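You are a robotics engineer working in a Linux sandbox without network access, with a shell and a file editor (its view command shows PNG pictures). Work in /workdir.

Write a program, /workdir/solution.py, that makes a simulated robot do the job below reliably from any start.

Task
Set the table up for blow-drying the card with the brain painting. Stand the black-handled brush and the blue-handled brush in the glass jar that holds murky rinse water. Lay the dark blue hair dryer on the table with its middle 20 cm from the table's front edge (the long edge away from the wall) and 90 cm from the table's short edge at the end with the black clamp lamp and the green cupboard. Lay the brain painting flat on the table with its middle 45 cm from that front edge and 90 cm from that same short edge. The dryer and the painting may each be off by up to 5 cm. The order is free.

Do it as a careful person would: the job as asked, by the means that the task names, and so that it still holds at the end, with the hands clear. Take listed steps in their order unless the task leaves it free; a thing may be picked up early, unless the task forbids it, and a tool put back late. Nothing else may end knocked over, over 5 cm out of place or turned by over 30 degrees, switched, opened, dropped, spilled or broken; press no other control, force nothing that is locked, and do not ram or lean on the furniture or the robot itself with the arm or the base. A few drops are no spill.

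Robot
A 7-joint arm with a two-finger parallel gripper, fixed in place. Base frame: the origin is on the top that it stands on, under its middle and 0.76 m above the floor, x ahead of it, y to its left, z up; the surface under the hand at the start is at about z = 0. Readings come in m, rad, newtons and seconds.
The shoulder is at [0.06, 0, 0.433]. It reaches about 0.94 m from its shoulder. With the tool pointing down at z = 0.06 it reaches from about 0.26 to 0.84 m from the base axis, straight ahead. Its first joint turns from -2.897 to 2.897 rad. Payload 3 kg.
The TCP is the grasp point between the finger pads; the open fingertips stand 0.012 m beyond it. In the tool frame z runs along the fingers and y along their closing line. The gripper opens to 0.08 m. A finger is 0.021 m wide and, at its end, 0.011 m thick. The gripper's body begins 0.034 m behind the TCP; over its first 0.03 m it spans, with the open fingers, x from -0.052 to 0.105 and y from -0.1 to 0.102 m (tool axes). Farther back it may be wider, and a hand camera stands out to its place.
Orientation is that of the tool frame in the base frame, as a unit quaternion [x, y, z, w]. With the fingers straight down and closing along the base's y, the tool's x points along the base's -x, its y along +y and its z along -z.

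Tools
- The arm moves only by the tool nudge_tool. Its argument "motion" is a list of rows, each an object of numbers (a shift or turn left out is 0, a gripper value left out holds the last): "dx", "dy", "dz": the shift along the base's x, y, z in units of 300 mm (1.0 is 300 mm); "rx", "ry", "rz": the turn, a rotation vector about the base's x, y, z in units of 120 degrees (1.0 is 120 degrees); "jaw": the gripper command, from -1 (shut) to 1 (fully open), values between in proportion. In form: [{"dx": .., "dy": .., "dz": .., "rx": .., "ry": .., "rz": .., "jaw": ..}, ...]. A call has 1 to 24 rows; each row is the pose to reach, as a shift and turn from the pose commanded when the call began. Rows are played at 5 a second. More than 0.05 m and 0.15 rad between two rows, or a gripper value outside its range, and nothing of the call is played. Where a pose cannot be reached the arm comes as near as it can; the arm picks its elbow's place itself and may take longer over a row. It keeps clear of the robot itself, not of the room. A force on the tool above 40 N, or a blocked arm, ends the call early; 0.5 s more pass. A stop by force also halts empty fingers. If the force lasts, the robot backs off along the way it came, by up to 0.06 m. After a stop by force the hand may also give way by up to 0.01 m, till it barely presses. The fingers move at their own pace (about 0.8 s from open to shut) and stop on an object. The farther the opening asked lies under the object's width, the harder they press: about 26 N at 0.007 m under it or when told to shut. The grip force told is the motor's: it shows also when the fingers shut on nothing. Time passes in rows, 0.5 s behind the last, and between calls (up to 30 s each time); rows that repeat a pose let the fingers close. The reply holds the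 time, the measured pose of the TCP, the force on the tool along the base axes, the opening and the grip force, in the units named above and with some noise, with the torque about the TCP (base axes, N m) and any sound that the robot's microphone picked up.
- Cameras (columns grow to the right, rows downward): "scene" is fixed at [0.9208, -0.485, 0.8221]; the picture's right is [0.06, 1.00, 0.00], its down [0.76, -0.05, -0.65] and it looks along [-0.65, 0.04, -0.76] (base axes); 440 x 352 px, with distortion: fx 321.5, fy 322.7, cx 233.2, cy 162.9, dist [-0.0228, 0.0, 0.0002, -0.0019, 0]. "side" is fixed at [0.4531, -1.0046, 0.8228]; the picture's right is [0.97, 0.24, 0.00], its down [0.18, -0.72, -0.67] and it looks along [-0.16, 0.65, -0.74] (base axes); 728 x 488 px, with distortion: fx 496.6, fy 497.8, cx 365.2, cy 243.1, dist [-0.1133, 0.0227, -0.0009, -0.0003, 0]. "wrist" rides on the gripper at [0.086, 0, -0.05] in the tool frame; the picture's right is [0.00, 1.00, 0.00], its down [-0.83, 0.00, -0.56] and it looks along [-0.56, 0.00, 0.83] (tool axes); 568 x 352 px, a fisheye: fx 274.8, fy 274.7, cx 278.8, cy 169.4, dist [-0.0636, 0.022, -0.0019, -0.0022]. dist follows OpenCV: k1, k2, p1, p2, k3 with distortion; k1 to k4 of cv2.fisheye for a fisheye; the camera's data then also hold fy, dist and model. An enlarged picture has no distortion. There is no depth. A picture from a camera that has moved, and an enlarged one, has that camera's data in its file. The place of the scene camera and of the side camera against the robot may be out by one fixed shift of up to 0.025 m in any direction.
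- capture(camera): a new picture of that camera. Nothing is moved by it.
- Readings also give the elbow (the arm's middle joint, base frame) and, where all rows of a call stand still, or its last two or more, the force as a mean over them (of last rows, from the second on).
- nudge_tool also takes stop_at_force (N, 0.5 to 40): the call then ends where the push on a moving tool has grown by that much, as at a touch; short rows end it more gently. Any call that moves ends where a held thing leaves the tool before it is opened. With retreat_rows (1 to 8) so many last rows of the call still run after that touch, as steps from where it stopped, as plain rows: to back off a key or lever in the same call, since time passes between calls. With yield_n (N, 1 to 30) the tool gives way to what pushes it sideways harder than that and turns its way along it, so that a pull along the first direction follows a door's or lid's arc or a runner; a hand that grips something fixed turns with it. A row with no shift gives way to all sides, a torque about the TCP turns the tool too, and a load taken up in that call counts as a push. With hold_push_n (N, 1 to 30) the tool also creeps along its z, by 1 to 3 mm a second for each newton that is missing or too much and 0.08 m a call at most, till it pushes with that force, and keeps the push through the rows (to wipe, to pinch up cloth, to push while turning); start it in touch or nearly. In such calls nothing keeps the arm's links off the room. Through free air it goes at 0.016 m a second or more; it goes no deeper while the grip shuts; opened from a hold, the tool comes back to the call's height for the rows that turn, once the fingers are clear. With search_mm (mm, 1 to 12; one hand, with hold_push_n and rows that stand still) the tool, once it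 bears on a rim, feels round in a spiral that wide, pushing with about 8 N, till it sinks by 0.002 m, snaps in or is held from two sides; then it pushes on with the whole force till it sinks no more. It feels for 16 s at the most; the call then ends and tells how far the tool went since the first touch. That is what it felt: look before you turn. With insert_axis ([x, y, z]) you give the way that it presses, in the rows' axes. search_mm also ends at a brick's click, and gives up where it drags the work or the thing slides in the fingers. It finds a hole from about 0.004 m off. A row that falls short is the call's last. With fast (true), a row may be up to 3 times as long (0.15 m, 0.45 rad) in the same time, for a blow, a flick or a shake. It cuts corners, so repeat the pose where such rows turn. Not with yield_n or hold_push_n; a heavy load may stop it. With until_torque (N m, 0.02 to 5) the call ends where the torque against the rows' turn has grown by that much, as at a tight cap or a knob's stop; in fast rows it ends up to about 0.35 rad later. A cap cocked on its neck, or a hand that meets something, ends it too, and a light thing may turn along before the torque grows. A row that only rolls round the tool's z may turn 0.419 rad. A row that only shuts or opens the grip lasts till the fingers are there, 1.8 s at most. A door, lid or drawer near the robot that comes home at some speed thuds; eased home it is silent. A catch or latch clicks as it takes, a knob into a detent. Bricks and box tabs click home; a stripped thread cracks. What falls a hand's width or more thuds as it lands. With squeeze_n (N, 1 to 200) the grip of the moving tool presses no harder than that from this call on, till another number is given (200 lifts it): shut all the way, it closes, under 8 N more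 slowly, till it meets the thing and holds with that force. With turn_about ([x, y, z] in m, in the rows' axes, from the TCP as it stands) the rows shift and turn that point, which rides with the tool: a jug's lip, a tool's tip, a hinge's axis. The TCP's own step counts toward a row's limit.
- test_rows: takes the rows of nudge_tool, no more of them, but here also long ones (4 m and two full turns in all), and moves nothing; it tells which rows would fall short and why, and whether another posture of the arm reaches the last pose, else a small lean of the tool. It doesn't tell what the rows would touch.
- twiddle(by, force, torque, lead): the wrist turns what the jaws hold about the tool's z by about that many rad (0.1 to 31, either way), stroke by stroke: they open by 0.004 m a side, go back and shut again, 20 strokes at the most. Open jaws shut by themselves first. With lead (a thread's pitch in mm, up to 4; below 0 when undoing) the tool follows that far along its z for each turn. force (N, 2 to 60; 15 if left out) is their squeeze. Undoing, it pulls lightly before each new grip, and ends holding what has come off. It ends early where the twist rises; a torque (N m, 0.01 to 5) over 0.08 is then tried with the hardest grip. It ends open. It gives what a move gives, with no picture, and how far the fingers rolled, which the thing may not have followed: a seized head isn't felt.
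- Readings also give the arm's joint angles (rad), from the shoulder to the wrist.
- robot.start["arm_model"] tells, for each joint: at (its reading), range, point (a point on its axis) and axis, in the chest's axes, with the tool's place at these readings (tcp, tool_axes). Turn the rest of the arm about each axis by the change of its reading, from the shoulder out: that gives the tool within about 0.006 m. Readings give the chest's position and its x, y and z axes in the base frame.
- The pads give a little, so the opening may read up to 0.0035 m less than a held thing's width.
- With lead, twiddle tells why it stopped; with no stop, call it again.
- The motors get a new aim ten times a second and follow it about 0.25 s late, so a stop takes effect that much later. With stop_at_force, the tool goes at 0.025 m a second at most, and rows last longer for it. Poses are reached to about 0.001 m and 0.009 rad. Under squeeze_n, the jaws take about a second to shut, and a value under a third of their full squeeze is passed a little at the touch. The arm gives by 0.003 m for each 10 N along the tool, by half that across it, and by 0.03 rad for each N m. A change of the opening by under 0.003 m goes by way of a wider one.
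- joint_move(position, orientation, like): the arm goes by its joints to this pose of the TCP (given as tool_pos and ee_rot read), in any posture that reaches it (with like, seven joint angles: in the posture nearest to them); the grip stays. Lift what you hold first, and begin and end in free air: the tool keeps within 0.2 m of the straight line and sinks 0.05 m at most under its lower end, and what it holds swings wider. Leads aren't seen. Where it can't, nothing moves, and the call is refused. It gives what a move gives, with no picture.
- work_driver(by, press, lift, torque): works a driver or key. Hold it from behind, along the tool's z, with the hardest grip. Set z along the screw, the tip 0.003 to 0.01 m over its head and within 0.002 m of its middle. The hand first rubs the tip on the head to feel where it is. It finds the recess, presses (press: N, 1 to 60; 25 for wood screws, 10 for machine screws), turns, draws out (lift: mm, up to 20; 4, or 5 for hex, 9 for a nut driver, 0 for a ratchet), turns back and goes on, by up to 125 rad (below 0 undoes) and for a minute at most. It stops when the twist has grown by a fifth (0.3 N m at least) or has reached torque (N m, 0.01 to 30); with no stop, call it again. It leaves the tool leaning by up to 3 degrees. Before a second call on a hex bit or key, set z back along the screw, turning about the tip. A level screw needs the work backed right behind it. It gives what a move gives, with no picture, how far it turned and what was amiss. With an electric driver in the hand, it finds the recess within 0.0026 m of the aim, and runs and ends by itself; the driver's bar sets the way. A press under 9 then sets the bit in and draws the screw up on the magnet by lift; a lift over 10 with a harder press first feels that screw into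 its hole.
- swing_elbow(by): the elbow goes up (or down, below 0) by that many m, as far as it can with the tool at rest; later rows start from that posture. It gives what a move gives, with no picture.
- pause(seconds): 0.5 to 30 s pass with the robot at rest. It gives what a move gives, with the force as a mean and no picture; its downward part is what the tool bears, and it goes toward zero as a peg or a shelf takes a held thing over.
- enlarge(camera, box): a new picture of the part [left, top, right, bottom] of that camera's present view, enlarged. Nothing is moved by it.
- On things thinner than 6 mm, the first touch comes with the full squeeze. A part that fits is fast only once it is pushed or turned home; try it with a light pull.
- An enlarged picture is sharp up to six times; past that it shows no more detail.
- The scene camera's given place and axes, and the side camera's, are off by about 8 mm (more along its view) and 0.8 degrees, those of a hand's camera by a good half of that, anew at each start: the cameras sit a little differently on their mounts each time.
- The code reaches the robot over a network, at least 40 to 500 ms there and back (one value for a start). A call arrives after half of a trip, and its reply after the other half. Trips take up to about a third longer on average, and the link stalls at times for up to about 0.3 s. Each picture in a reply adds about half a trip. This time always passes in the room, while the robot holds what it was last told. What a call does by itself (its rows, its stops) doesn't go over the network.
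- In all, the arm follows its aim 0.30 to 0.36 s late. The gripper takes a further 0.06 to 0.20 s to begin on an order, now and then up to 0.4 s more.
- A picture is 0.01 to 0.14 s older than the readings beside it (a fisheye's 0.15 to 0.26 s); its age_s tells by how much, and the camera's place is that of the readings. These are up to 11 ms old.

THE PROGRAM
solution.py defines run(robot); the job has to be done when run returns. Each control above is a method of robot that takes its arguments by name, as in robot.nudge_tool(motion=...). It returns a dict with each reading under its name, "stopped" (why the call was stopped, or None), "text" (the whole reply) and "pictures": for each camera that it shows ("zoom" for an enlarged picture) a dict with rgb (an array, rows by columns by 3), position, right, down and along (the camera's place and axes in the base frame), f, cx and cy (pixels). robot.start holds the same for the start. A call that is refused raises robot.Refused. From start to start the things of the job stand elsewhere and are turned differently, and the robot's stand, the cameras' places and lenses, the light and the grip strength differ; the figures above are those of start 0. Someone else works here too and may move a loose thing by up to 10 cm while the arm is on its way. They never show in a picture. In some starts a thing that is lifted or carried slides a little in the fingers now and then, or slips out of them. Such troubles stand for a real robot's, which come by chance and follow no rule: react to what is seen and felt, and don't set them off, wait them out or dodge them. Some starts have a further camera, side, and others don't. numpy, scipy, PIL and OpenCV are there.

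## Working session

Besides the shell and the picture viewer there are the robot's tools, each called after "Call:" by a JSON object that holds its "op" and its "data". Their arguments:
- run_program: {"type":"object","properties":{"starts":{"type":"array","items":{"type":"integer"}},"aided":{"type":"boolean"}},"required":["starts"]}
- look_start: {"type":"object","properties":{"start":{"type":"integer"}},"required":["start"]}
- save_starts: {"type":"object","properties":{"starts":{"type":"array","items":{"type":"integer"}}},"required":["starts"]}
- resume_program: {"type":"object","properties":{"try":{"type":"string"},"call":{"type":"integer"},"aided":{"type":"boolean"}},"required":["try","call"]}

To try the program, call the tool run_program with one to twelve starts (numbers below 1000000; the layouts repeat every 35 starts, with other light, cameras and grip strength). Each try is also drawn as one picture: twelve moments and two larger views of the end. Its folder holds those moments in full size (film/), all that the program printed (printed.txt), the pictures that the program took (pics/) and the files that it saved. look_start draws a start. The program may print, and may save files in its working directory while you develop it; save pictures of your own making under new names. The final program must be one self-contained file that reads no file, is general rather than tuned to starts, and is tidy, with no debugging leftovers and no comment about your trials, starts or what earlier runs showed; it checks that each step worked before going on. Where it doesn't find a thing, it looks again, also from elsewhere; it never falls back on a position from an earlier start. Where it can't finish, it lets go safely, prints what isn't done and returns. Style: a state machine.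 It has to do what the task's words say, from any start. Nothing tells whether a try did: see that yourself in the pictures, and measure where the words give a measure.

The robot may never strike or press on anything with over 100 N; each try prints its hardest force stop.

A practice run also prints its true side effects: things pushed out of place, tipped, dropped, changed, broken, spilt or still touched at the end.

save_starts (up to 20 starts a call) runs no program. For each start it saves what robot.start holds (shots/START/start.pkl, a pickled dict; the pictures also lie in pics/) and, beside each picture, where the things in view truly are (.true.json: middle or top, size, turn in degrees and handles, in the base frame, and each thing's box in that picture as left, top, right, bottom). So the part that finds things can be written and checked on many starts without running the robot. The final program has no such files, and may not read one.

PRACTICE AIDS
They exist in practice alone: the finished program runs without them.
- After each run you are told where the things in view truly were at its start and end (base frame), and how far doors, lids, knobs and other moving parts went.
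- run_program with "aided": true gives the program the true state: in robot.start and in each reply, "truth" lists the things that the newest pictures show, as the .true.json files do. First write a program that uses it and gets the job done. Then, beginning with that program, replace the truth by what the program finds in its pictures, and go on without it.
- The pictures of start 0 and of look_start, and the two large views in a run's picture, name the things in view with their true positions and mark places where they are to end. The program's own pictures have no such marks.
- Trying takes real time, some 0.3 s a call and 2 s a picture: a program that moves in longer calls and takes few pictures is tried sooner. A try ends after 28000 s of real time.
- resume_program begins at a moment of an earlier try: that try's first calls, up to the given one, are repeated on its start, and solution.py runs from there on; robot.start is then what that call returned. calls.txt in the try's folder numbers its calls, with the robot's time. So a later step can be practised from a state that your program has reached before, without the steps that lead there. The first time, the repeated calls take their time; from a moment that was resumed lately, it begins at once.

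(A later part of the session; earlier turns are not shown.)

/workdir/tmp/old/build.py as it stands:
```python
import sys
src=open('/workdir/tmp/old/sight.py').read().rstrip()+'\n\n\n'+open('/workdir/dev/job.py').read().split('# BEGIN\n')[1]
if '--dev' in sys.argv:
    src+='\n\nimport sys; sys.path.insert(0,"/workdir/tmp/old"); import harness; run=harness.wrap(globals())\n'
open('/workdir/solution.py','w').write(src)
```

```bash
cd /workdir; sed -n 481,850p dev/job.py
```

```text
        return self.best_path(choices, 4 * np.abs(off), [positions], [rotations], OPEN, self.scene.obstacles(), 0.04)

    def snagging(self, positions, rotations, opening):
        """A cost for fingers that come near the dryer's cord."""
        return 5 * ramp(hand_gap(positions, rotations, finger_boxes(opening), self.scene.cord), 0.006, 0.0)

    def brush_grasp(self, brush, with_dryer=True):
        """A pen grip near the butt, so that the bristles can reach the bottom of the jar."""
        seen = self.scene.lying[brush]
        flip, tilt, skew, reach = choices = combinations(
            (0, 1), np.radians([10, 18, 0]), np.radians([0, -15, 15]), (0.036, 0.045, 0.056, 0.07))
        rotations = tool(seen.yaw + skew, tilt, flip)
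        spots = seen.place + (brush.butt + reach)[:, None] * heading(seen.yaw)
        grasps = pinching(spots, rotations, BRUSH_OPENING)
        costs = (6 * np.abs(tilt - np.radians(8)) + 4 * np.abs(skew) + 40 * np.abs(reach - 0.25 * brush.length)
                 + self.snagging(grasps, rotations, BRUSH_OPENING))
        positions = [looking_over(grasps, rotations), *(grasps + rise * UP for rise in (0.13, 0.08, 0.04, 0.0))]
        obstacles = self.scene.obstacles(with_dryer)
        return self.best_path(choices, costs, positions, [rotations] * 5, BRUSH_OPENING, obstacles)

    def brush_draws(self, brush):
        """The best shifts of a lying brush to where it can be grasped, clear of the cord, and their costs."""
        scene, seen = self.scene, self.scene.lying[brush]
        way, distance = combinations(CIRCLE[::2], (0.05, 0.09, 0.13, 0.17))
        shifts = distance[:, None] * heading(seen.yaw + way)
        swept = placed(brush_shape(brush, 0.01), seen.place + np.linspace(0, shifts, 6, axis=1), about_z(seen.yaw))
        room = gap(swept, np.vstack([scene.obstacles(), scene.flat_spheres(but=brush)]))
        slack = gap(swept, scene.cord)
        across = scene.table.local(swept[:, -1, :, :3])[..., 1]
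        free = ((room[:, 1:].min(1) > np.minimum(0.0, room[:, 0])) & (slack[:, -1] > 0.01)
                & (across.min(1) > 0.03) & (across.max(1) < 0.55))
        grips = seen.place + (brush.butt + 0.045) * heading(seen.yaw) + shifts
        free &= self.can_pinch(grips, tool(seen.yaw)) | self.can_pinch(grips, tool(seen.yaw, flip=1))
        reach = np.linalg.norm(swept[:, -1, 0, :3] - self.kinematics.pivots[0], axis=1)
        costs = (6 * distance + 30 * (reach - 0.84).clip(0) + ramp(slack[:, -1], 0.03, 0.01)
                 + 3 * ramp(slack[:, 1:], 0.005, 0.0).mean(1) * np.abs(np.sin(way)))
        best = np.flatnonzero(free)[np.argsort(costs[free])[:10]]
        return costs[best], shifts[best]

    def brush_fetch(self, brush):
        """Pinch the brush and draw it along the table: by the thick of its handle, unless the cord may lie on that."""
        seen = self.scene.lying[brush]
        draw_costs, draws = self.brush_draws(brush)
        if not len(draws):
            return None
        draw, flip, tilt, roll, along = choices = combinations(
            range(len(draws)), (0, 1), np.radians([0, -10, 10, -20, 20, -35, 35]),
            np.radians([0, -10, 10, -14, 14, -18, 18]),
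            (0.0, -0.015, 0.03, -0.045, brush.butt + 0.04, brush.butt + 0.02))
        shifts = draws[draw.astype(int)]
        rotations = tool(seen.yaw, tilt, flip, roll)
        grasps = pinching(seen.place + along[:, None] * heading(seen.yaw), rotations, FETCH_OPENINGS[0])
        track = np.linspace(grasps, grasps + shifts, 3)
        costs = (draw_costs[draw.astype(int)] + 2 * np.abs(tilt) + np.abs(roll) * (8 + 400 * np.abs(along))
                 + 15 * np.abs(along) + 3 * (np.abs(roll) > PINCH_ROLL)
                 + 1.5 * (along < FERRULE[0]) * self.scene.touches_cord(brush)
                 + self.snagging(grasps, rotations, FETCH_OPENINGS[0]))
        positions = [looking_over(grasps, rotations), grasps + 0.13 * UP, *track, track[-1] + 0.13 * UP]
        return self.best_path(choices, costs, positions, [rotations] * 6, BRUSH_OPENING, self.scene.obstacles())

    def insertion(self, hold, jar, camera):
        """Down over the jar, into it and away, with the held brush side-on to the scene camera and in its sight."""
        scene = self.scene
        yaw, lean, aside, depth = choices = combinations(
            CIRCLE, np.radians([15, 5, 25]), (0.0, -0.013, 0.013), (0.018, 0.035, 0.05))
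        rotations = tool(yaw, np.arcsin(hold.direction[2]) + lean - np.pi / 2, hold.direction[0] > 0)
        above = jar + aside[:, None] * heading(yaw + np.pi / 2) + 0.135 * UP - rotations @ hold.tip
        inside = above + 0.045 * np.tan(lean)[:, None] * heading(yaw) + (depth - 0.135)[:, None] * UP
        away = inside - 0.09 * rotations[:, :, 2]
        crowding = np.min([gap(placed(hold.spheres(), position, rotations), scene.standing_spheres())
                           for position in np.linspace(above, inside, 6)], 0)
        sight = np.vstack([spheres(spot, spot + 0.3 * unit(camera - spot), 0.0, 12)
                           for spot in jar + np.outer((0.1, 0.16, 0.22), UP)])
        side_on = np.abs(heading(yaw + np.pi / 2) @ unit((camera - jar) * FLAT))
        others = [scene.table.point(DRYER_GOAL), *(seen.place for seen in (scene.dryer, *scene.lying.values()) if seen)]
        overhang = cdist(jar - 0.07 * heading(yaw), others).min(1)
        costs = (3 * np.abs(lean - np.radians(15)) + 20 * np.abs(aside) + 40 * depth + 2 * ramp(crowding, 0.004, -0.006)
                 + 3 * ramp(hand_gap(above, rotations, HAND, sight), 0.035, 0.0) + 2 * ramp(side_on, 0.75, 0.2)
                 + ramp(overhang, 0.25, 0.1))
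        positions = [above + 0.05 * UP, above, (above + inside) / 2, inside, away, away + 0.05 * UP]
        return self.best_path(choices, costs, positions, [rotations] * 6, BRUSH_OPENING, scene.obstacles())

    def dryer_grasps(self, stations, tilts, most_back):
        """Grips on the barrel, as deep as the palm allows, if that is deep enough: costs, positions and rotations."""
        seen = self.scene.dryer
        along, flip, tilt, roll = combinations(
            stations, (0, 1), np.radians(tilts), np.radians([0, -12, 12, -24, 24, -34, 34, -43, 43, -50, 50]))
        rotations = tool(seen.yaw, tilt, flip, roll)
        positions, back = seen.place + along[:, None] * heading(seen.yaw) + BARREL_HEIGHT * UP, 0.0
        for _ in range(2):
            overlap = np.maximum(0.001 - hand_gap(positions, rotations, HAND, self.scene.dryer_spheres()),
                                 (hand_height(positions, rotations, HAND) - 0.007) / rotations[:, 2, 2])
            positions, back = positions - overlap[:, None] * rotations[:, :, 2], back + overlap
        fit = (back < most_back) & (hand_height(positions, rotations, hand_boxes(OPEN)) > 0.003)
        return (3 * np.abs(roll) - tilt + 100 * (back - 0.007).clip(0))[fit], positions[fit], rotations[fit]

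    def dryer_carries(self, hindered, turning):
        """Ways to carry the dryer to its goal, or else aside from the grasps it hinders: costs, and poses along each.

        Each goes up and in from the edge of the arm's reach, across and down. Turning points the handle, and with it
        the cord, away from the card's goal. Next to flat things the turn comes late, lest the cord sweep over them.
        """
        scene, table, seen = self.scene, self.scene.table, self.scene.dryer
        shape = dryer_shape(seen.side)
        spots = [DRYER_GOAL]
        if hindered:
            spots += list(combinations(np.arange(0.6, 1.11, 0.07), np.arange(0.12, 0.45, 0.07), [0.0]).T)
        present = wrap(seen.yaw - table.yaw - seen.side * np.radians(81))
        spot, handle, lift = combinations(
            range(len(spots)), np.radians(np.arange(-180, 46, 15)) if turning else [present], (0.05, 0.13, 0.22))
        turn = handle - present
        end = table.point(np.array(spots)[spot.astype(int)]) - about_z(seen.yaw + turn) @ (seen.side * DRYER_MIDDLE)
        end = end + about_z(seen.yaw + turn) @ DRYER_GRIP * FLAT
        start = seen.place + about_z(seen.yaw) @ DRYER_GRIP * FLAT
        outward = start - self.kinematics.pivots[0] * FLAT
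        drawn = start - np.clip(np.linalg.norm(outward) - EASY_REACH, 0.0, 0.06) * unit(outward)
        track = [np.tile(start, (len(end), 1)), *(np.linspace(drawn, end, 7) + lift[:, None] * UP), end]
        handle_end = scene.dryer_spheres()[-1:]
        lateness = 2 if gap(handle_end, scene.flat_spheres()) < 0.06 else 1
        turns = np.outer(turn, [0.0, *np.linspace(0, 1, 7) ** lateness, 1.0])
        places = np.stack(track, 1) - about_z(seen.yaw + turns) @ DRYER_GRIP * FLAT
        bodies = placed(shape, places, about_z(seen.yaw + turns))
        across = table.local(bodies[:, -1, :, :3])[..., 1]
        room = gap(bodies, np.vstack([scene.jar_spheres(), scene.standing_spheres()]))
        free = room[:, 1:].min(1) > np.minimum(0.03, room[:, 0] - 0.005)
        free &= (across.min(1) > 0.05) & (across.max(1) < 0.5) & (gap(bodies[:, -1], scene.flat_spheres()) > 0)
        for grasp in hindered:
            free &= hand_gap(grasp.positions[-1], grasp.rotations[-1], hand_boxes(OPEN), bodies[:, -1]) > 0.04
        costs = (1.2 * (np.abs(handle) - 0.4).clip(0) + 0.3 * np.abs(turn) + 25 * lift + 4 * (spot > 0)
                 + 3 * np.linalg.norm(end - start, axis=1))
        return costs[free], places[free], turns[free]

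    def dryer_drags(self):
        """Ways to draw a far dryer along the table into easy reach, in the same form as the carries."""
        seen = self.scene.dryer
        x, y, _ = seen.place + about_z(seen.yaw) @ DRYER_GRIP - self.kinematics.pivots[0]
        excess, off = np.hypot(x, y) - EASY_REACH, np.radians([0, -25, 25, -50, 50])
        places = np.linspace(seen.place, seen.place - (excess + 0.04) * heading(np.arctan2(y, x) + off), 9, axis=1)
        room = gap(placed(dryer_shape(seen.side), places, about_z(seen.yaw)), self.scene.obstacles(with_dryer=False))
        free = (room.min(1) > np.minimum(0.02, room[:, 0] - 0.005)) & (excess > -0.02)
        return np.abs(off)[free], places[free], np.zeros(places.shape[:2])[free]

    def dryer_move(self, hindered, turning):
        """Carry the dryer with a deep grip on its waist; where the arm cannot, drag it nearer with a shallow one."""
        deep = self.dryer_grasps([DRYER_GRIP[0]], (15, 8, 0), 0.007)
        shallow = self.dryer_grasps((DRYER_GRIP[0], -0.015), (30, 15, 0, -10, -20), 0.024)
        return (self.dryer_path(*deep, *self.dryer_carries(hindered, turning))
                or self.dryer_path(*shallow, *self.dryer_drags()))

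    def dryer_path(self, grasp_costs, grasps, grasp_rotations, carry_costs, places, turns):
        """Down to one of the grips, along one of the carries, and away."""
        if not len(grasp_costs) or not len(carry_costs):
            return None
        grasp, carry = choices = combinations(range(len(grasp_costs)), np.argsort(carry_costs)[:150]).astype(int)
        rotations = list((about_z(turns[carry]) @ grasp_rotations[grasp, None]).swapaxes(0, 1))
        offsets = about_z(turns[carry]) @ (grasps[grasp] - self.scene.dryer.place)[:, None, :, None]
        positions = list((places[carry] + offsets[..., 0]).swapaxes(0, 1))
        hover, away = (positions[k] - 0.16 * rotations[k][:, :, 2] for k in (0, -1))
        return self.best_path(choices, grasp_costs[grasp] + carry_costs[carry], [hover, *positions, away],
                              [rotations[0], *rotations, rotations[-1]], OPEN, self.scene.obstacles(with_dryer=False))

    def card_slide(self):
        """Slide the card by two opposite corners; where the arm cannot, by any part of it, with a narrow hand."""
        corner, off = combinations(np.radians([45, 135, 225, 315]), np.radians([0, -12, 12]))
        yaw, tilt, flip, offset = combinations(CIRCLE, np.radians([0, 15, 25, 35]), (0, 1), (0.0, 0.03, -0.03))
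        return (self.card_path(5 * np.abs(off), tool(self.scene.card.yaw + corner + off), 0.0, OPEN)
                or self.card_path(3 * tilt + 15 * np.abs(offset), tool(yaw, tilt, flip),
                                  offset[:, None] * heading(yaw), BRUSH_OPENING))

    def card_path(self, costs, rotations, offsets, opening):
        """Down onto the card, across to its goal and up."""
        place = self.scene.card.place
        start = pinching(place + offsets, rotations, opening) + 0.001 * UP
        end = start + self.scene.table.point(CARD_GOAL) - place
        positions = [start + 0.14 * UP, *np.linspace(start, end, 4), end + 0.14 * UP]
        return self.best_path(np.full((1, len(costs)), opening), costs + self.snagging(start, rotations, opening),
                              positions, [rotations] * 6, opening, self.scene.obstacles())


class State(Enum):
    FIND_TABLE = auto()
    SURVEY = auto()
    CHOOSE = auto()
    FETCH_BRUSH = auto()
    GRASP_BRUSH = auto()
    AIM_BRUSH = auto()
    SHOW_BRUSH = auto()
    STAND_BRUSH = auto()
    GRASP_DRYER = auto()
    LAY_DRYER = auto()
    SLIDE_CARD = auto()
    RECOVER = auto()
    FINISH = auto()


TABLE_VIEWS = ((0.52, -0.14, 0), (0.52, -0.32, 90), (0.3, -0.4, -90), (0.1, -0.42, -135), (-0.05, -0.42, -90))
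SURVEY_SPOTS = (((0.53, 0.15), (0.8, 0.12), (1.05, 0.2), (0.9, 0.46), (0.62, 0.45)),
                ((0.36, 0.12), (0.67, 0.2), (0.93, 0.12), (1.15, 0.4), (0.86, 0.34), (0.76, 0.56), (0.48, 0.4)))
CLEAR_HEIGHT = 0.26
TOLERANCE, LAST_TOLERANCE = 0.025, 0.045
MOST_FAILURES, MOST_CHOICES, MOST_AIMS, MOST_IDLE_SURVEYS = 20, 60, 6, 3


class Job:
    """One method for each state; each returns the next state or raises Failure."""

    def __init__(self, robot):
        self.robot = robot
        self.arm = Arm(robot)
        self.eyes = Eyes(robot, self.arm)
        self.scene = Scene()
        self.planner = Planner(Kinematics(robot.start), self.arm, self.scene)
        self.direction = self.path = self.dip = self.brush = self.hold = None
        self.table_shots = []
        self.carrying_dryer = self.brush_shown = False
        self.failures = self.choices = self.aims = self.idle_surveys = self.dryer_lays = 0

    def travel(self, path):
        """Go through free air to the start of a path."""
        if path is None:
            raise Failure("the arm finds no pose for the next step")
        postures = self.planner.route(path.joints, self.hold)
        if len(postures):
            for position, rotation, joints in zip(*self.planner.kinematics.forward(postures)[:2], postures):
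                self.arm.swing(position, rotation, joints)
        self.arm.swing(path.positions[0], path.rotations[0], path.joints)

    def rise(self, height):
        """Lift the hand to a height, or as near to it as the lamps allow."""
        if self.arm.position[2] < height:
            self.arm.move(self.planner.free_end(self.arm.position * FLAT + height * UP), step=0.018)

    def face(self, spot, distance=0.37, yaws=CIRCLE, slant=0.0):
        """Point the wrist camera at a spot; False if it cannot be."""
        path = self.planner.viewpoint(spot, distance, yaws, slant)
        if path:
            self.travel(path)
        return bool(path)

    def look_for(self, find, near):
        """Look down on a place and find a thing around it."""
        if not self.face(near):
            return None
        return find([self.eyes.wrist(), self.eyes.wrist(zoom=True)], (near, 0.0, 0.28, 0.28))

    def hover(self, known, find, symmetry=1, rough=False):
        """Look at a thing from the start of its path and trim the path to it; False if it has been moved.

        The view of a large thing from there is rough: it only tells whether to look again from above.
        """
        def turn(seen):
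            return wrap(symmetry * (seen.yaw - known.yaw)) / symmetry

        def unmoved(seen, slack=0.01):
            return seen and np.linalg.norm(seen.place - known.place) < slack and abs(turn(seen)) < 0.12

        self.travel(self.path)
        seen = find([self.eyes.wrist()], (known.place, 0.0, 0.24, 0.24))
        if rough and unmoved(seen, 0.02):
            seen = known
        if not unmoved(seen):
            seen = self.look_for(find, known.place)
            if not seen:
                raise Failure("a thing is no longer where it was seen")
            if not unmoved(seen):
                known.place, known.yaw, known.side = seen.place, seen.yaw, seen.side
                return False
            self.travel(self.path)
        self.path.positions = seen.place + (self.path.positions - known.place) @ about_z(turn(seen)).T
        self.path.rotations = about_z(turn(seen)) @ self.path.rotations
        known.place, known.yaw = seen.place, seen.yaw
        self.idle_surveys = 0
        return True

    def inspect_jar(self):
        """Look at the jar from three sides to see which brushes stand in it."""
        scene, views, yaws = self.scene, [], CIRCLE
        while len(views) < 3 and self.face(scene.jar.place + 0.1 * UP, 0.3, yaws, np.radians(20)):
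            views.append(self.eyes.wrist(zoom=True))
            yaws = yaws[np.abs(wrap(yaws - np.arctan2(*(scene.jar.place - views[-1].place)[1::-1]))) > np.radians(70)]
        if len(views) < 2:
            raise Failure("the jar cannot be looked at")
        scene.jar = find_jar(views, (scene.jar.place, 0.0, 0.16, 0.16)) or scene.jar
        found = {brush: find_standing(views, scene.jar.place, brush) for brush in BRUSHES if brush not in scene.lying}
        scene.standing = {brush: ends for brush, ends in found.items() if ends is not None}

    def find_lying(self, views, brush):
        """Find a brush in front of the palette. A faint likeness, as of the cord, has to be confirmed from above."""
        table = self.scene.table
        for _ in range(3):
            seen = find_brush(views, (table.point([0.78, 0.3, 0]), table.yaw, 0.52, 0.33), brush)
            if not seen or seen.score > 0.65:
                return seen
            confirmed = self.look_for(partial(find_brush, brush=brush), seen.place)
            if confirmed:
                return confirmed
            for view in views:
                view.hide_spheres(as_seen(np.array([[np.mean(FERRULE), 0.0, 0.004, 0.02]]), seen))
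        return None

    def head_for_table(self):
        """Find roughly where the table runs, and bring the hand over it, away from the lamps."""
        arm = self.arm
        fixed, wrist = (View(self.robot.start["pictures"][camera]) for camera in ("scene", "wrist"))
        just_over_lamp = lacquer(wrist.rgb).mean() > 0.35
        if just_over_lamp:
            arm.feel(arm.position + 0.06 * UP, 4, 0.01)
        self.direction = table_direction([fixed, wrist])
        if self.direction is None:
            arm.move(arm.position, about_z(np.radians(50)) @ arm.rotation)
            self.direction = table_direction([fixed, self.eyes.wrist()])
        if self.direction is None:
            raise Failure("the hair dryer is not in sight")
        radius = np.linalg.norm(arm.position * FLAT)
        if wrap(np.arctan2(*arm.position[1::-1]) - self.direction) > np.radians(-10):
            arm.feel(arm.position + 0.08 * heading(self.direction - np.radians(45)), 4, 0.01)
            arm.move(radius * heading(self.direction - np.radians(10)) + arm.position[2] * UP)

    def find_table(self):
        """Calibrate the cameras on the table's stains, and find its front edge and the short edge by the robot."""
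        if self.direction is None:
            self.head_for_table()
        ahead = about_z(self.direction)
        for x, y, yaw in TABLE_VIEWS:
            spot = ahead @ [x, y, 0] + min(self.failures, 2) * self.planner.random.uniform(-0.04, 0.04, 3) * FLAT
            if self.face(spot, 0.45, self.direction + np.radians([yaw, yaw - 15, yaw + 15])):
                self.table_shots.append(self.eyes.shoot())
        self.eyes.wrist_error = np.zeros(6)
        error = camera_error([self.eyes.develop(shot) for shot in self.table_shots], ahead @ [0.4, -0.2, 0])
        if error is None:
            raise Failure("the wrist camera's views of the table do not agree")
        self.eyes.wrist_error = error
        views = [self.eyes.develop(shot) for shot in self.table_shots]
        front = find_edge(views, (ahead @ [0.35, -0.42, 0], self.direction, 0.35, 0.25), np.radians(span(25, 0.5)))
        if not front:
            raise Failure("the table's front edge is not in sight")
        along, across = heading(front.yaw), heading(front.yaw + np.pi / 2)
        foot = (front.place @ across) * across
        for back, inward, yaw in ((0.15, 0.05, 180), (0.1, 0.1, 135)):
            if self.face(foot - back * along + inward * across, 0.42, front.yaw + np.radians([yaw, yaw + 20]), 0.3):
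                views.append(self.eyes.wrist())
        short = find_edge(views, (foot - 0.25 * along + 0.1 * across, front.yaw - np.pi / 2, 0.09, 0.3), np.zeros(1))
        if not short:
            raise Failure("the table's short edge is not in sight")
        self.scene.table = Table(foot + (short.place @ along) * along, front.yaw)
        error = camera_error([self.eyes.overview()], self.scene.table.point([0.7, 0.25, 0]), views)
        if error is not None:
            self.eyes.scene_error = error
        return State.SURVEY

    def survey(self):
        """Look the table over and find everything anew; repeated surveys look from other places."""
        scene, wide, close = self.scene, [], []
        for spot in SURVEY_SPOTS[self.idle_surveys % 2]:
            if self.face(scene.table.point([*spot, 0])):
                wide.append(self.eyes.wrist())
                close.append(self.eyes.wrist(zoom=True))
        area = (scene.table.point([0.78, 0.35, 0]), scene.table.yaw, 0.52, 0.37)
        scene.dryer, scene.card, scene.jar = (find(wide + close, area) for find in (find_dryer, find_card, find_jar))
        if scene.dryer:
            scene.dryer = self.look_for(find_dryer, scene.dryer.place) or scene.dryer
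        if scene.jar:
            self.inspect_jar()
        for view in close:
            view.hide_spheres(np.vstack([scene.dryer_spheres(), scene.standing_spheres()]))
        cord = np.pad(find_cord(close, area), ((0, 0), (0, 1)))
        found = {brush: self.find_lying(close, brush) for brush in BRUSHES if brush not in scene.standing}
        scene.lying = {brush: seen for brush, seen in found.items() if seen}
        scene.cord = cord[gap(cord[:, None], scene.lying_spheres(scene.lying, 0.012)) > 0]
        self.idle_surveys += 1
```

```bash
cd /workdir; sed -n 851,1100p dev/job.py; cat dev/build.py; cat dev/harness.py
```

```text
        return State.CHOOSE

    def choose(self):
        """The brushes come first, as the dryer might cover them; the card comes last, as the cord might drag it."""
        scene, planner = self.scene, self.planner
        self.choices += 1
        if not scene.remaining(TOLERANCE):
            return State.FINISH if self.idle_surveys else State.SURVEY
        if self.choices > MOST_CHOICES:
            return State.FINISH
        if not (scene.jar and scene.dryer) and self.idle_surveys < 2:
            return State.SURVEY
        lying = list(scene.lying) if scene.jar else []
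        at_cord = [brush for brush in lying if scene.touches_cord(brush)]
        clear = [brush for brush in lying if brush not in at_cord]
        for plan, state, brushes in ((planner.brush_grasp, State.GRASP_BRUSH, clear),
                                     (planner.brush_fetch, State.FETCH_BRUSH, lying),
                                     (planner.brush_grasp, State.GRASP_BRUSH, at_cord)):
            for self.brush in brushes:
                self.path = plan(self.brush)
                if self.path:
                    return state
        if len(scene.lying) + len(scene.standing) < len(BRUSHES) and self.idle_surveys < 2:
            return State.SURVEY
        hindered = list(filter(None, (planner.brush_grasp(brush, with_dryer=False) for brush in lying)))
        if scene.dryer and (hindered or not scene.dryer_is_placed(TOLERANCE)):
            sprung_back = self.dryer_lays >= 2 and scene.dryer_is_placed(0.12) and not hindered
            self.path = planner.dryer_move(hindered, turning=not sprung_back)
            if self.path:
                return State.GRASP_DRYER
        if scene.card and not scene.card_is_placed(TOLERANCE):
            self.path = planner.card_slide()
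            if self.path:
                return State.SLIDE_CARD
        return State.SURVEY if self.idle_surveys < MOST_IDLE_SURVEYS else State.FINISH

    def fetch_brush(self):
        """Draw a brush along the table, out from under the cord or into reach; a grip that leans far only cages it."""
        arm, path, seen = self.arm, self.path, self.scene.lying[self.brush]
        if not self.hover(seen, partial(find_brush, brush=self.brush)):
            return State.CHOOSE
        _, _, _, roll, along = path.choice
        arm.move(path.positions[1], path.rotations[1])
        towards_upper_finger = np.clip(4 * arm.rotation[2, 1], -1, 1) * arm.rotation[:, 1]
        for opening in FETCH_OPENINGS:
            spot = seen.place + along * heading(seen.yaw) + (FETCH_OPENINGS[0] - opening) / 2 * towards_upper_finger
            arm.grip(opening)
            arm.touch_down(pinching(spot, arm.rotation, opening))
            arm.move(arm.position + 0.001 * UP)
        draw = path.positions[4] - path.positions[2]
        if abs(roll) < PINCH_ROLL:
            arm.grip(0.003)
            arm.move(arm.position + 0.003 * UP)
            arm.move(arm.position + draw, step=0.008)
        else:
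            arm.move(arm.position + draw - 0.001 * UP, step=0.005, hold_push_n=3)
        arm.grip(FETCH_OPENINGS[0])
        arm.move(path.positions[5], step=0.015)
        arm.grip(OPEN)
        self.survey()
        if np.linalg.norm(self.scene.lying.get(self.brush, seen).place - seen.place) < 0.015:
            raise Failure(f"the {self.brush.name} has not come along")
        return State.CHOOSE

    def grasp_brush(self):
        arm, brush, path, seen = self.arm, self.brush, self.path, self.scene.lying[self.brush]
        if not self.hover(seen, partial(find_brush, brush=brush)):
            return State.CHOOSE
        arm.move(path.positions[1], path.rotations[1])
        arm.grip(BRUSH_OPENING)
        arm.touch_down(path.positions[-1])
        arm.grip(0.0)
        if not 0.0015 < arm.opening < 0.009:
            raise Failure(f"the fingers have not closed on the {brush.name}")
        _, _, skew, reach = path.choice
        self.hold = Hold(brush, brush.length - reach, heading(seen.yaw + skew) @ arm.rotation)
        self.aims, self.brush_shown = 0, False
        del self.scene.lying[brush]
        arm.move(path.positions[1], step=0.02)
        return State.AIM_BRUSH

    def watch(self, spot):
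        """The scene camera's view of a spot on the table and of the hand above it."""
        return self.eyes.scene(spot + self.arm.position[2] / 2 * UP, 0.2)

    def bring_brush_over(self, spot):
        """Carry the brush so high that it cannot catch the jar, and lower it over a spot."""
        arm, hold = self.arm, self.hold
        if gap(placed(hold.sweep(), arm.position, arm.rotation), self.scene.jar_spheres()) < 0.02:
            self.rise(JAR_HEIGHT + hold.ahead + 0.06)
        self.dip = self.planner.insertion(hold, spot, self.eyes.overview().place)
        self.travel(self.dip)
        arm.move(self.dip.positions[1], self.dip.rotations[1], step=0.015)
        if arm.opening < 0.0015:
            raise Failure(f"the {self.brush.name} has slipped out")
        return self.watch(spot)

    def moved_jar(self, view):
        """Where a view shows the jar, if that is not its known place."""
        known = self.scene.jar.place
        seen = find_jar([view], (known, 0.0, 0.16, 0.16), doubt=0.35)
        return seen if seen and np.linalg.norm(seen.place - known) > 0.008 else None

    def hold_in(self, view):
        """The hold that a view shows, which is the known one unless the brush has slid; None if it is not made out.

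        The slack grows with each aim, so that the noise of a poor view does not keep the hand aiming.
        """
        arm, hold = self.arm, self.hold
        view.hide_spheres(COLUMN)
        axes = np.array([hold.direction, np.cross([0.0, 1.0, 0.0], hold.direction)])
        found = find_held(view, arm.position + arm.rotation @ PINCH, axes @ arm.rotation.T, hold.brush, hold.ahead)
        if not found:
            return None
        swing, ahead = found
        slack = 0.05 + 0.02 * self.aims
        slid = abs(swing) > slack or abs(ahead - hold.ahead) > 0.018
        return Hold(hold.brush, ahead, heading(swing)[:2] @ axes) if slid else hold

    def aim_brush(self):
        """Hold the brush over the jar; aim anew if the jar has been moved or the brush has slid in the fingers."""
        scene, planned = self.scene, self.hold
        self.aims += 1
        if self.aims > MOST_AIMS:
            raise Failure(f"the {self.brush.name} cannot be lined up with the jar")
        view = self.bring_brush_over(scene.jar.place)
        moved, hold = self.moved_jar(view), self.hold_in(view)
        if moved:
            scene.standing = {brush: ends + moved.place - scene.jar.place for brush, ends in scene.standing.items()}
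            scene.jar = moved
        self.hold = hold or planned
        if moved or self.hold is not planned:
            return State.AIM_BRUSH
        return State.STAND_BRUSH if hold or self.brush_shown else State.SHOW_BRUSH

    def show_brush(self):
        """Look at the held brush farther along the table, against another background."""
        hold = self.hold_in(self.bring_brush_over(self.scene.jar.place + 0.2 * heading(self.scene.table.yaw)))
        if not hold:
            raise Failure(f"the {self.brush.name} is not seen in the fingers")
        self.hold, self.brush_shown = hold, True
        return State.AIM_BRUSH

    def has_missed_jar(self):
        view = self.watch(self.scene.jar.place)
        if self.moved_jar(view):
            return True
        tip = self.arm.position + self.arm.rotation @ (self.hold_in(view) or self.hold).tip
        return np.linalg.norm((tip - self.scene.jar.place) * FLAT) > JAR_RADIUS + 0.015

    def stand_brush(self):
        arm, dip = self.arm, self.dip
        arm.feel(dip.positions[3], 3, 0.02)
        if self.aims < MOST_AIMS - 1 and self.has_missed_jar():
            arm.move(dip.positions[1], step=0.015)
            return State.AIM_BRUSH
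        arm.grip(BRUSH_OPENING)
        self.hold = None
        arm.move(dip.positions[4], step=0.015)
        arm.move(dip.positions[5])
        arm.grip(OPEN)
        self.inspect_jar()
        if self.brush not in self.scene.standing:
            raise Failure(f"the {self.brush.name} is not seen standing in the jar")
        return State.CHOOSE

    def grasp_dryer(self):
        arm, path = self.arm, self.path
        if not self.hover(self.scene.dryer, find_dryer, rough=True):
            return State.CHOOSE
        arm.move(path.positions[0], path.rotations[0])
        arm.feel(path.positions[1], 5, 0.008)
        arm.grip(0.0)
        if not 0.05 < arm.opening < 0.075:
            raise Failure("the fingers have not closed on the dryer's waist")
        self.carrying_dryer = True
        arm.move(path.positions[2], step=0.012)
        return State.LAY_DRYER

    def lay_dryer(self):
        arm, path = self.arm, self.path
        for position, rotation in zip(path.positions[4:-2:2], path.rotations[4:-2:2]):
            arm.move(position, rotation, step=0.02)
        self.set_dryer_down()
        arm.move(path.positions[-1])
        self.dryer_lays += 1
        return State.SURVEY

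    def set_dryer_down(self):
        self.arm.feel(self.arm.position * FLAT + (self.path.positions[1, 2] - 0.003) * UP, 7, 0.04)
        self.arm.grip(OPEN)
        self.carrying_dryer = False

    def slide_card(self):
        arm, path, goal = self.arm, self.path, self.scene.table.point(CARD_GOAL)
        if not self.hover(self.scene.card, find_card, symmetry=4):
            return State.CHOOSE
        arm.move(path.positions[0], path.rotations[0])
        arm.grip(*path.choice)
        arm.touch_down(path.positions[1])
        arm.move(arm.position + goal - self.scene.card.place, step=0.008, hold_push_n=5)
        arm.move(arm.position + 0.14 * UP)
        arm.grip(OPEN)
        self.scene.card = find_card([self.eyes.wrist()], (goal, 0.0, 0.24, 0.24))
        if not self.scene.card_is_placed(TOLERANCE):
            raise Failure("the card has not come along to its place")
        return State.CHOOSE

    def let_go(self):
        """Set down what the hand holds, and lift the open hand clear."""
        arm = self.arm
        try:
            if self.carrying_dryer and arm.opening > 0.02:
                self.set_dryer_down()
            elif self.hold and arm.opening > 0.0015:
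                self.rise(CLEAR_HEIGHT)
                self.travel(self.path)
                arm.move(self.path.positions[1])
                arm.feel(self.path.positions[-1], 4, 0.02)
        finally:
            self.hold, self.carrying_dryer = None, False
            arm.grip(BRUSH_OPENING if arm.opening < BRUSH_OPENING + 0.005 else OPEN)
            if arm.position[2] < 0.2:
                arm.play(self.planner.free_end(arm.position - 0.08 * arm.rotation[:, 2]), arm.rotation, 0.015)
                arm.play(self.planner.free_end(arm.position * FLAT + CLEAR_HEIGHT * UP), arm.rotation, 0.02)
            arm.grip(OPEN)

    def recover(self):
        self.let_go()
        if self.failures >= MOST_FAILURES:
            return State.FINISH
        return State.SURVEY if self.scene.table else State.FIND_TABLE

    def step(self, state):
        try:
            return getattr(self, state.name.lower())()
        except (Failure, self.robot.Refused) as failure:
            print(f"{state.name}: {failure}")
            self.failures += 1
            self.planner.variety = min(0.4 * self.failures, 1.5)
            return State.RECOVER if self.failures <= MOST_FAILURES + 1 else State.FINISH


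def run(robot):
    job = Job(robot)
    state = State.FIND_TABLE
    while state is not State.FINISH:
        state = job.step(state)
    remaining = job.scene.remaining(LAST_TOLERANCE)
    print("Not done: " + "; ".join(remaining) if remaining else "Done.")
import sys
src=open('/workdir/dev/sight.py').read().rstrip()+'\n\n\n'+open('/workdir/dev/job.py').read().split('# BEGIN\n')[1]
if '--dev' in sys.argv:
    src+='\n\nimport sys; sys.path.insert(0,"/workdir/dev"); import harness; run=harness.wrap(globals())\n'
open('/workdir/solution.py','w').write(src)
"""development only: records replies, logs states and truth"""
import pickle, time, numpy as np, cv2, traceback
class Rec:
    def __init__(s,robot):
        s._r=robot; s.start=robot.start; s.Refused=robot.Refused; s.calls=[]; s.tag=''; s.truth={}; s.clock=0; s.notes=[]; s.pics={}
        s.note(robot.start)
    def note(s,rep):
        for t in rep.get('truth') or []: s.truth[t['name']]=t
        s.clock=rep.get('clock',s.clock)
    def __getattr__(s,name):
        f=getattr(s._r,name)
        def call(**kw):
            try: rep=f(**kw)
            except s.Refused as e:
                s.calls.append(dict(name=name,kw=kw,refused=str(e),tag=s.tag)); raise
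            s.note(rep); r=dict(rep)
            r['pictures']={k:dict(p,rgb=cv2.imencode('.png',p['rgb'])[1]) for k,p in (rep.get('pictures') or {}).items()}
            for k,p in (rep.get('pictures') or {}).items(): s.pics[id(p)]=(len(s.calls),k,p)
            s.calls.append(dict(name=name,kw=kw,rep=r,tag=s.tag))
            if rep.get('stopped'): s.log('   stop:',rep['stopped'][11:62],rep.get('tool_pos'),rep.get('force'))
            if name=='nudge_tool' and 'jaw' in kw['motion'][0]: s.log('   grip %.2f -> %.4f'%(kw['motion'][0]['jaw'],rep['opening']))
            return rep
        return call
    def log(s,*a): print('[%3d %5.0f]'%(len(s.calls),s.clock),*a,file=s.file,flush=True)
class Replay:
    class Refused(Exception): pass
    class End(BaseException): pass
        d=pickle.load(open(path,'rb')); s.start=d['start']; s._calls=d['calls']; s.i=0
    def __getattr__(s,name):
        def call(**kw):
            if s.i>=len(s._calls) or s._calls[s.i]['name']!=name: raise s.End(s.i,name)
            c=s._calls[s.i]; s.i+=1
            if 'refused' in c: raise s.Refused(c['refused'])
            return decode(c['rep'])
        return call
def decode(rep):
    return dict(rep,pictures={k:dict(p,rgb=cv2.imdecode(p['rgb'],1)) for k,p in rep['pictures'].items()})
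def wrap(G,logname='log.txt',save=True):
    inner=G['run']
    def run(robot):
        np.set_printoptions(precision=3,suppress=True,linewidth=170)
        rec=Rec(robot); rec.file=open(logname,'w'); jobs=[]; t0=time.time()
        fits=[]; bf=G['best_fit']
        def best_fit(*a):
            r=bf(*a); fits.append(r[1]); return r
        G['best_fit']=best_fit
        names={'blue-handled brush':'round brush','black-handled brush':'flat brush'}
        def hook(name):
            f=G[name]
            def g(views,area,*a,**k):
                fits.clear(); t=time.time(); r=f(views,area,*a,**k); err=''; a=(*a,*k.values())
                T=rec.truth; hd=G['heading']
                plain=lambda x:x.name if hasattr(x,'blue') else x
                rec.notes.append(dict(name=name,tag=rec.tag,call=len(rec.calls),area=area,args=[plain(x) for x in a],truth=dict(T),hand=(jobs[0].arm.position,jobs[0].arm.rotation),held=jobs[0].hold is not None,
                    views=[(rec.pics[id(v.lens)][:2],v.place,v.axes,cv2.imencode('.png',np.isnan(v.rgb[...,0]).astype('u1'))[1]) for v in views if id(v.lens) in rec.pics]))
                if r is not None and name in('find_jar','find_card'):
                    t_=T.get({'find_jar':'rinse water jar','find_card':'brain painting'}[name])
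                    if t_: err=(r.place-t_['centre'])[:2]*1000
                if r is not None and name=='find_dryer' and 'hair dryer' in T:
                    t_=T['hair dryer']; err=np.append((r.place+G['about_z'](r.yaw)@[0,-0.071*r.side,0]-t_['centre'])[:2]*1000,np.degrees(G['wrap'](r.yaw-np.radians(t_['yaw']))))
                if r is not None and name=='find_brush' and names[a[0].name] in T and jobs[0].hold is None:
                    b=a[0]; t_=T[names[b.name]]; err=np.append((r.place+(b.tip+b.butt)/2*hd(r.yaw)-t_['centre'])[:2]*1000,np.degrees(G['wrap'](r.yaw-np.radians(t_['yaw']))))
                if r is not None and name=='find_standing' and names[a[0].name] in T:
                    err=((r[0]+r[1])/2-T[names[a[0].name]]['centre'])*1000
                if not isinstance(err,str): err='err '+str(np.round(err).astype(int))
                rec.log('  ',name,a[0].name[:5] if a and hasattr(a[0],'name') else '',len(views),'score %.2f'%max(fits,default=0),'NONE' if r is None else '',err,'%.1fs'%(time.time()-t))
                return r
            G[name]=g
        for n in('find_jar','find_card','find_dryer','find_brush','find_standing','find_edge'): hook(n)
        Job=G['Job']; step=Job.step
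        def logged(job,state):
            if not jobs: jobs.append(job)
            rec.tag=state.name; rec.log(state.name,job.brush.name if 'BRUSH' in state.name else '',job.path.choice if job.path is not None and state.name[:4] in('GRAS','SLID','FETC') else '')
            r=step(job,state)
            if state.name=='FIND_TABLE' and job.scene.table and 'work table front strip' in rec.truth:
                st=rec.truth['work table front strip']; y=np.radians(st['yaw']); R=G['about_z'](y)
                rec.log('   table err',np.round((job.scene.table.point(np.array([.9,.3,0]))-(st['top']+R@[.1,.175,0]))@R*1000)[:2],'yaw %.2f'%np.degrees(job.scene.table.yaw-y))
            return r
        Job.step=logged
        fh=G['find_held']
        def find_held(view,*args):
            job=jobs[0]; h=job.hold; a=job.arm
            rec.notes.append(dict(name='hold',call=len(rec.calls),truth=dict(rec.truth),hand=(a.position,a.rotation),hold=(h.brush.name,h.tip,h.direction),jar=job.scene.jar.place,views=[(rec.pics[id(view.lens)][:2],view.place,view.axes,None)]))
            fits.clear(); r=fh(view,*args); t=rec.truth.get(names[h.brush.name])
            rec.log('   find_held score %.2f'%max(fits),None if r is None else 'swing %.0f slide %.0f'%(np.degrees(r[0]),1000*(r[1]-h.ahead)),'true-believed',None if not t else np.round(((t['centre']-a.position)@a.rotation-h.tip+h.brush.length/2*h.direction)*1000),'open %.4f'%a.opening)
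            return r
        G['find_held']=find_held
        pr=print
        def both(*a,**k): pr(*a,**k); rec.log('PRINT',*a)
        G['print']=both
        try: inner(rec)
        except Exception:
            rec.log(traceback.format_exc()); raise
        finally:
            rec.log('END real %.0fs'%(time.time()-t0))
            if save: pickle.dump(dict(start=rec.start,calls=rec.calls,notes=rec.notes),open('rec.pkl','wb'))
    return run

def dataset(pattern,name):
    """yields (run, note, views)"""
    import glob,sight
    for f in sorted(glob.glob('/workdir/runs/'+pattern+'/rec.pkl')):
        d=pickle.load(open(f,'rb'))
        for n in d.get('notes',[]):
            if n['name']!=name: continue
            vs=[]
            for (i,k),place,axes,mask in n['views']:
                v=sight.View(decode(d['calls'][i]['rep'])['pictures'][k]); v.place,v.axes=place,axes
                if mask is not None: v.rgb[cv2.imdecode(mask,0)>0]=np.nan
                vs.append(v)
            yield f.split('/')[-2],n,vs
```

```bash
cd /workdir/dev; cat p1.py; cat q19.py; cat b11.py; cat q2.py; ls ../runs | tail -30; ls ../runs/*/rec.pkl | wc -l
```

```text
# planner on true layouts
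import sys; sys.path.insert(0,'/workdir/dev')
from job import *
import vis,time,types
np.set_printoptions(precision=2,suppress=True,linewidth=200)
NAMES={'round brush':BRUSHES[0],'flat brush':BRUSHES[1]}
def true_scene(T,table):
    sc=Scene(); sc.table=table
    c=lambda n:np.array(T[n]['centre'])*FLAT
    sc.jar=Sighting(c('rinse water jar'),0,1)
    y=np.radians(T['hair dryer']['yaw']); sc.dryer=Sighting(c('hair dryer')+about_z(y)@[0,0.071,0],y,1)
    k=np.array(T['brain painting']['corners']); sc.card=Sighting(c('brain painting'),np.arctan2(*(k[1]-k[0])[1::-1]),1)
    for n,b in NAMES.items():
        y=np.radians(T[n]['yaw']); sc.lying[b]=Sighting(c(n)-(b.tip+b.butt)/2*heading(y),y,1)
    return sc
def setup(s):
    st=vis.start(s); o,a,u,v=vis.frame(s)
    sc=true_scene(vis.things(s),Table(np.array([*o,0]),a))
    arm=Arm(types.SimpleNamespace(start=st))
    return st,sc,Planner(Kinematics(st),arm,sc)
def simulate(s,st,sc,P):
    out=[]; t=time.time(); cam=np.array(st['pictures']['scene']['position'])
    for it in range(8):
        for b in list(sc.lying):
            p=P.brush_grasp(b)
            if p: break
        else: p=None
        if p:
            seen=sc.lying.pop(b); _,_,skew,reach=p.choice; d=heading(seen.yaw+skew)
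            h=Hold(b,b.length-reach,d@p.rotations[-1])
            K=P.kinematics; at=p.positions[1].copy(); P.arm.opening=0.005
            if gap(placed(h.sweep(),at,p.rotations[1]),sc.jar_spheres())<0.02: at[2]=JAR_HEIGHT+h.ahead+0.06; out.append('RISE')
            j,ok=K.solve(at[None],p.rotations[1:2],p.joints[None]); P.arm.joints=j[0]
            if not ok[0] or P.clearance(j,0.005,sc.obstacles())[0]<0.01: out.append('BADRISE')
            q=P.insertion(h,sc.jar.place,cam)
            out.append('%s f%d t%d s%d e%d'%(b.name[:4],p.choice[0],round(np.degrees(p.choice[1])),round(np.degrees(skew)),reach*1000))
            if q is None: out.append('NOINS'); continue
            try: r=len(P.route(q.joints,h))
            except Failure: r='NOROUTE'
            out.append('b%d l%d d%d r%s;'%(np.degrees(abs(wrap(q.choice[0]-np.arctan2(*(cam-sc.jar.place)[1::-1])))),round(np.degrees(q.choice[1])),q.choice[3]*1000,r))
            e=-heading(q.choice[0]); f=sc.jar.place-0.031*e+0.008*UP
            sc.standing[b]=(f,f+b.length*unit(0.062*e+0.097*UP)); P.arm.joints=q.joints
            continue
        for b in list(sc.lying):
            p=P.brush_fetch(b)
            if p: break
        else: p=None
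        if p:
            sh=p.positions[4]-p.positions[2]; sc.lying[b].place=sc.lying[b].place+sh
            out.append('FETCH %s %s t%d r%d x%d;'%(b.name[:4],np.round((sh@about_z(sc.table.yaw))[:2]*100),np.degrees(p.choice[2]),np.degrees(p.choice[3]),p.choice[4]*1000)); continue
        way=list(filter(None,(P.brush_grasp(b,False) for b in sc.lying)))
        if way or not sc.dryer_is_placed(0.02):
            p=P.dryer_move(way,True)
            if not p: out.append('NODRYER'); break
            R=p.rotations[-1]@p.rotations[0].T; turn=np.arctan2(R[1,0],R[0,0])
            sc.dryer=Sighting((p.positions[-2]-R@(p.positions[1]-sc.dryer.place))*FLAT,sc.dryer.yaw+turn,1)
            out.append('%s h%d t%d lean%d up%d;'%('dry' if sc.dryer_is_placed(.01) else 'PARK' if p.positions[2,2]-p.positions[1,2]>0.01 else 'DRAG',round(np.degrees(wrap(sc.dryer.yaw-sc.table.yaw))-81),np.degrees(turn),np.degrees(np.arccos(min(1,-p.rotations[0][2,2]))),round(100*(p.positions[2,2]-p.positions[1,2]))))
            continue
        break
    if sc.lying: out.append('LEFT')
    p=P.card_slide(); out.append('card q3=%.1f'%p.joints[2] if p else 'NOCARD')
    return ' '.join(out)+' %.0fs'%(time.time()-t)
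if __name__=='__main__':
    for s in map(int,sys.argv[1:]) if sys.argv[1:] else range(35):
        print(s,simulate(s,*setup(s)),flush=True)
from q2 import *
import job,time
np.set_printoptions(precision=2,suppress=True,linewidth=200)
l=int(sys.argv[1]); st,sc,P=setup(l); T=sc.table
y=T.yaw+np.radians(97); sc.dryer=Sighting(T.point(DRYER_GOAL)+about_z(y)@[0,0.071,0],y,1); sc.lying={}
t=time.time(); print('card: W wide, n narrow, . none; rows y, cols x 0.55..0.95')
for yy in (0.6,0.565,0.52,0.47):
    row=''
    for x in np.arange(0.55,0.96,0.05):
        sc.card=Sighting(T.point([x,yy,0]),T.yaw,1); p=P.card_slide(); row+='.' if not p else 'W' if p.choice[0]==OPEN else 'n'
    print(yy,row)
sc.card=None; b=BRUSHES[1]; print('black brush middle: G grasp, f fetch; yaws 0,60,..300')
for yy in (0.55,0.48,0.4):
    row=''
    for x in (0.55,0.63,0.71,0.8):
        for a in np.radians(np.arange(0,360,60)):
            sc.lying={b:Sighting(T.point([x,yy,0])-(b.tip+b.butt)/2*heading(T.yaw+a),T.yaw+a,1)}
            row+='G' if P.brush_grasp(b) else 'f' if P.brush_fetch(b) else '.'
        row+=' '
    print(yy,row)
print(time.time()-t)
import pickle,numpy as np
from b10 import V
o=sum((pickle.load(open(f'/workdir/tmp/b10_{i}.pkl','rb')) for i in (0,1)),[])
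np.set_printoptions(precision=2,suppress=True,linewidth=200); print(len(o),V)
for blue in (True,False):
    r=[x for x in o if x[2]==blue]; S=np.array([x[4] for x in r]); ly=np.array([x[3]<0.012 for x in r])
    print('blue',blue,len(r),ly.sum())
    print(' true pct 0,2,10,50\n',np.percentile(S[ly,0],[0,2,10,50],axis=0)); print(' false pct 50,90,98,100\n',np.percentile(S[:,1],[50,90,98,100],axis=0))
    for x,s,l in zip(r,S,ly):
        if (l and (s[0]-np.maximum(s[1],0.35)).min()<0.12) or s[1].max()>0.33: print('  ',x[0],x[1],'%.3f'%x[3],s[0],s[1])
import json,glob,sys
from p1 import *
from PIL import Image
def view(run,n):
    f=glob.glob(f'../runs/{run}/pics/{n:03d}_*.png')[0]; p=json.load(open(f[:-4]+'.json')); p['rgb']=np.array(Image.open(f).convert('RGB')); p['position']=np.array(p['position']); return View(p)
if __name__=='__main__':
    for ns in ([512,513,518,519,523,524,527,528,532,533,539,540,543,544],[567,568,572,573,579,580,585,586,590,591]):
        vs=[view('047_start425',n) for n in ns]
        print(find_card(vs,(np.array([.55,-.55,0]),0,.3,.3)))
    st,sc,P=setup(5); sc.lying={}
    y=np.radians(52); sc.dryer=Sighting(np.array([.395,-.675,0])+about_z(y)@[0,0.071,0],y,1)
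    for yaw in (0,.4,.8,1.2):
        sc.card=Sighting(np.array([.595,-.627,0]),yaw,1); a=P.card_slide(); d=sc.dryer; sc.dryer=None; b=P.card_slide(); sc.dryer=d; print(yaw,bool(a),bool(b))
    ims=[cv2.resize(np.array(Image.open(f'../runs/047_start425/pics/{n}_zoom.png').convert('RGB')),(520,480)) for n in (580,586,597)]
    Image.fromarray(np.hstack(ims)).save('../tmp/a.png')
049_start434
049_start435
049_start436
049_start437
049_start438
049_start439
049_start440
049_start441
049_start442
049_start443
050_start444
051_start436
052_start436
053_start436
054_start445
054_start446
054_start447
054_start448
054_start449
054_start450
054_start451
054_start452
054_start453
054_start454
054_start455
054_start456
055_start447
056_start447
057_start447
058_start447
61
```

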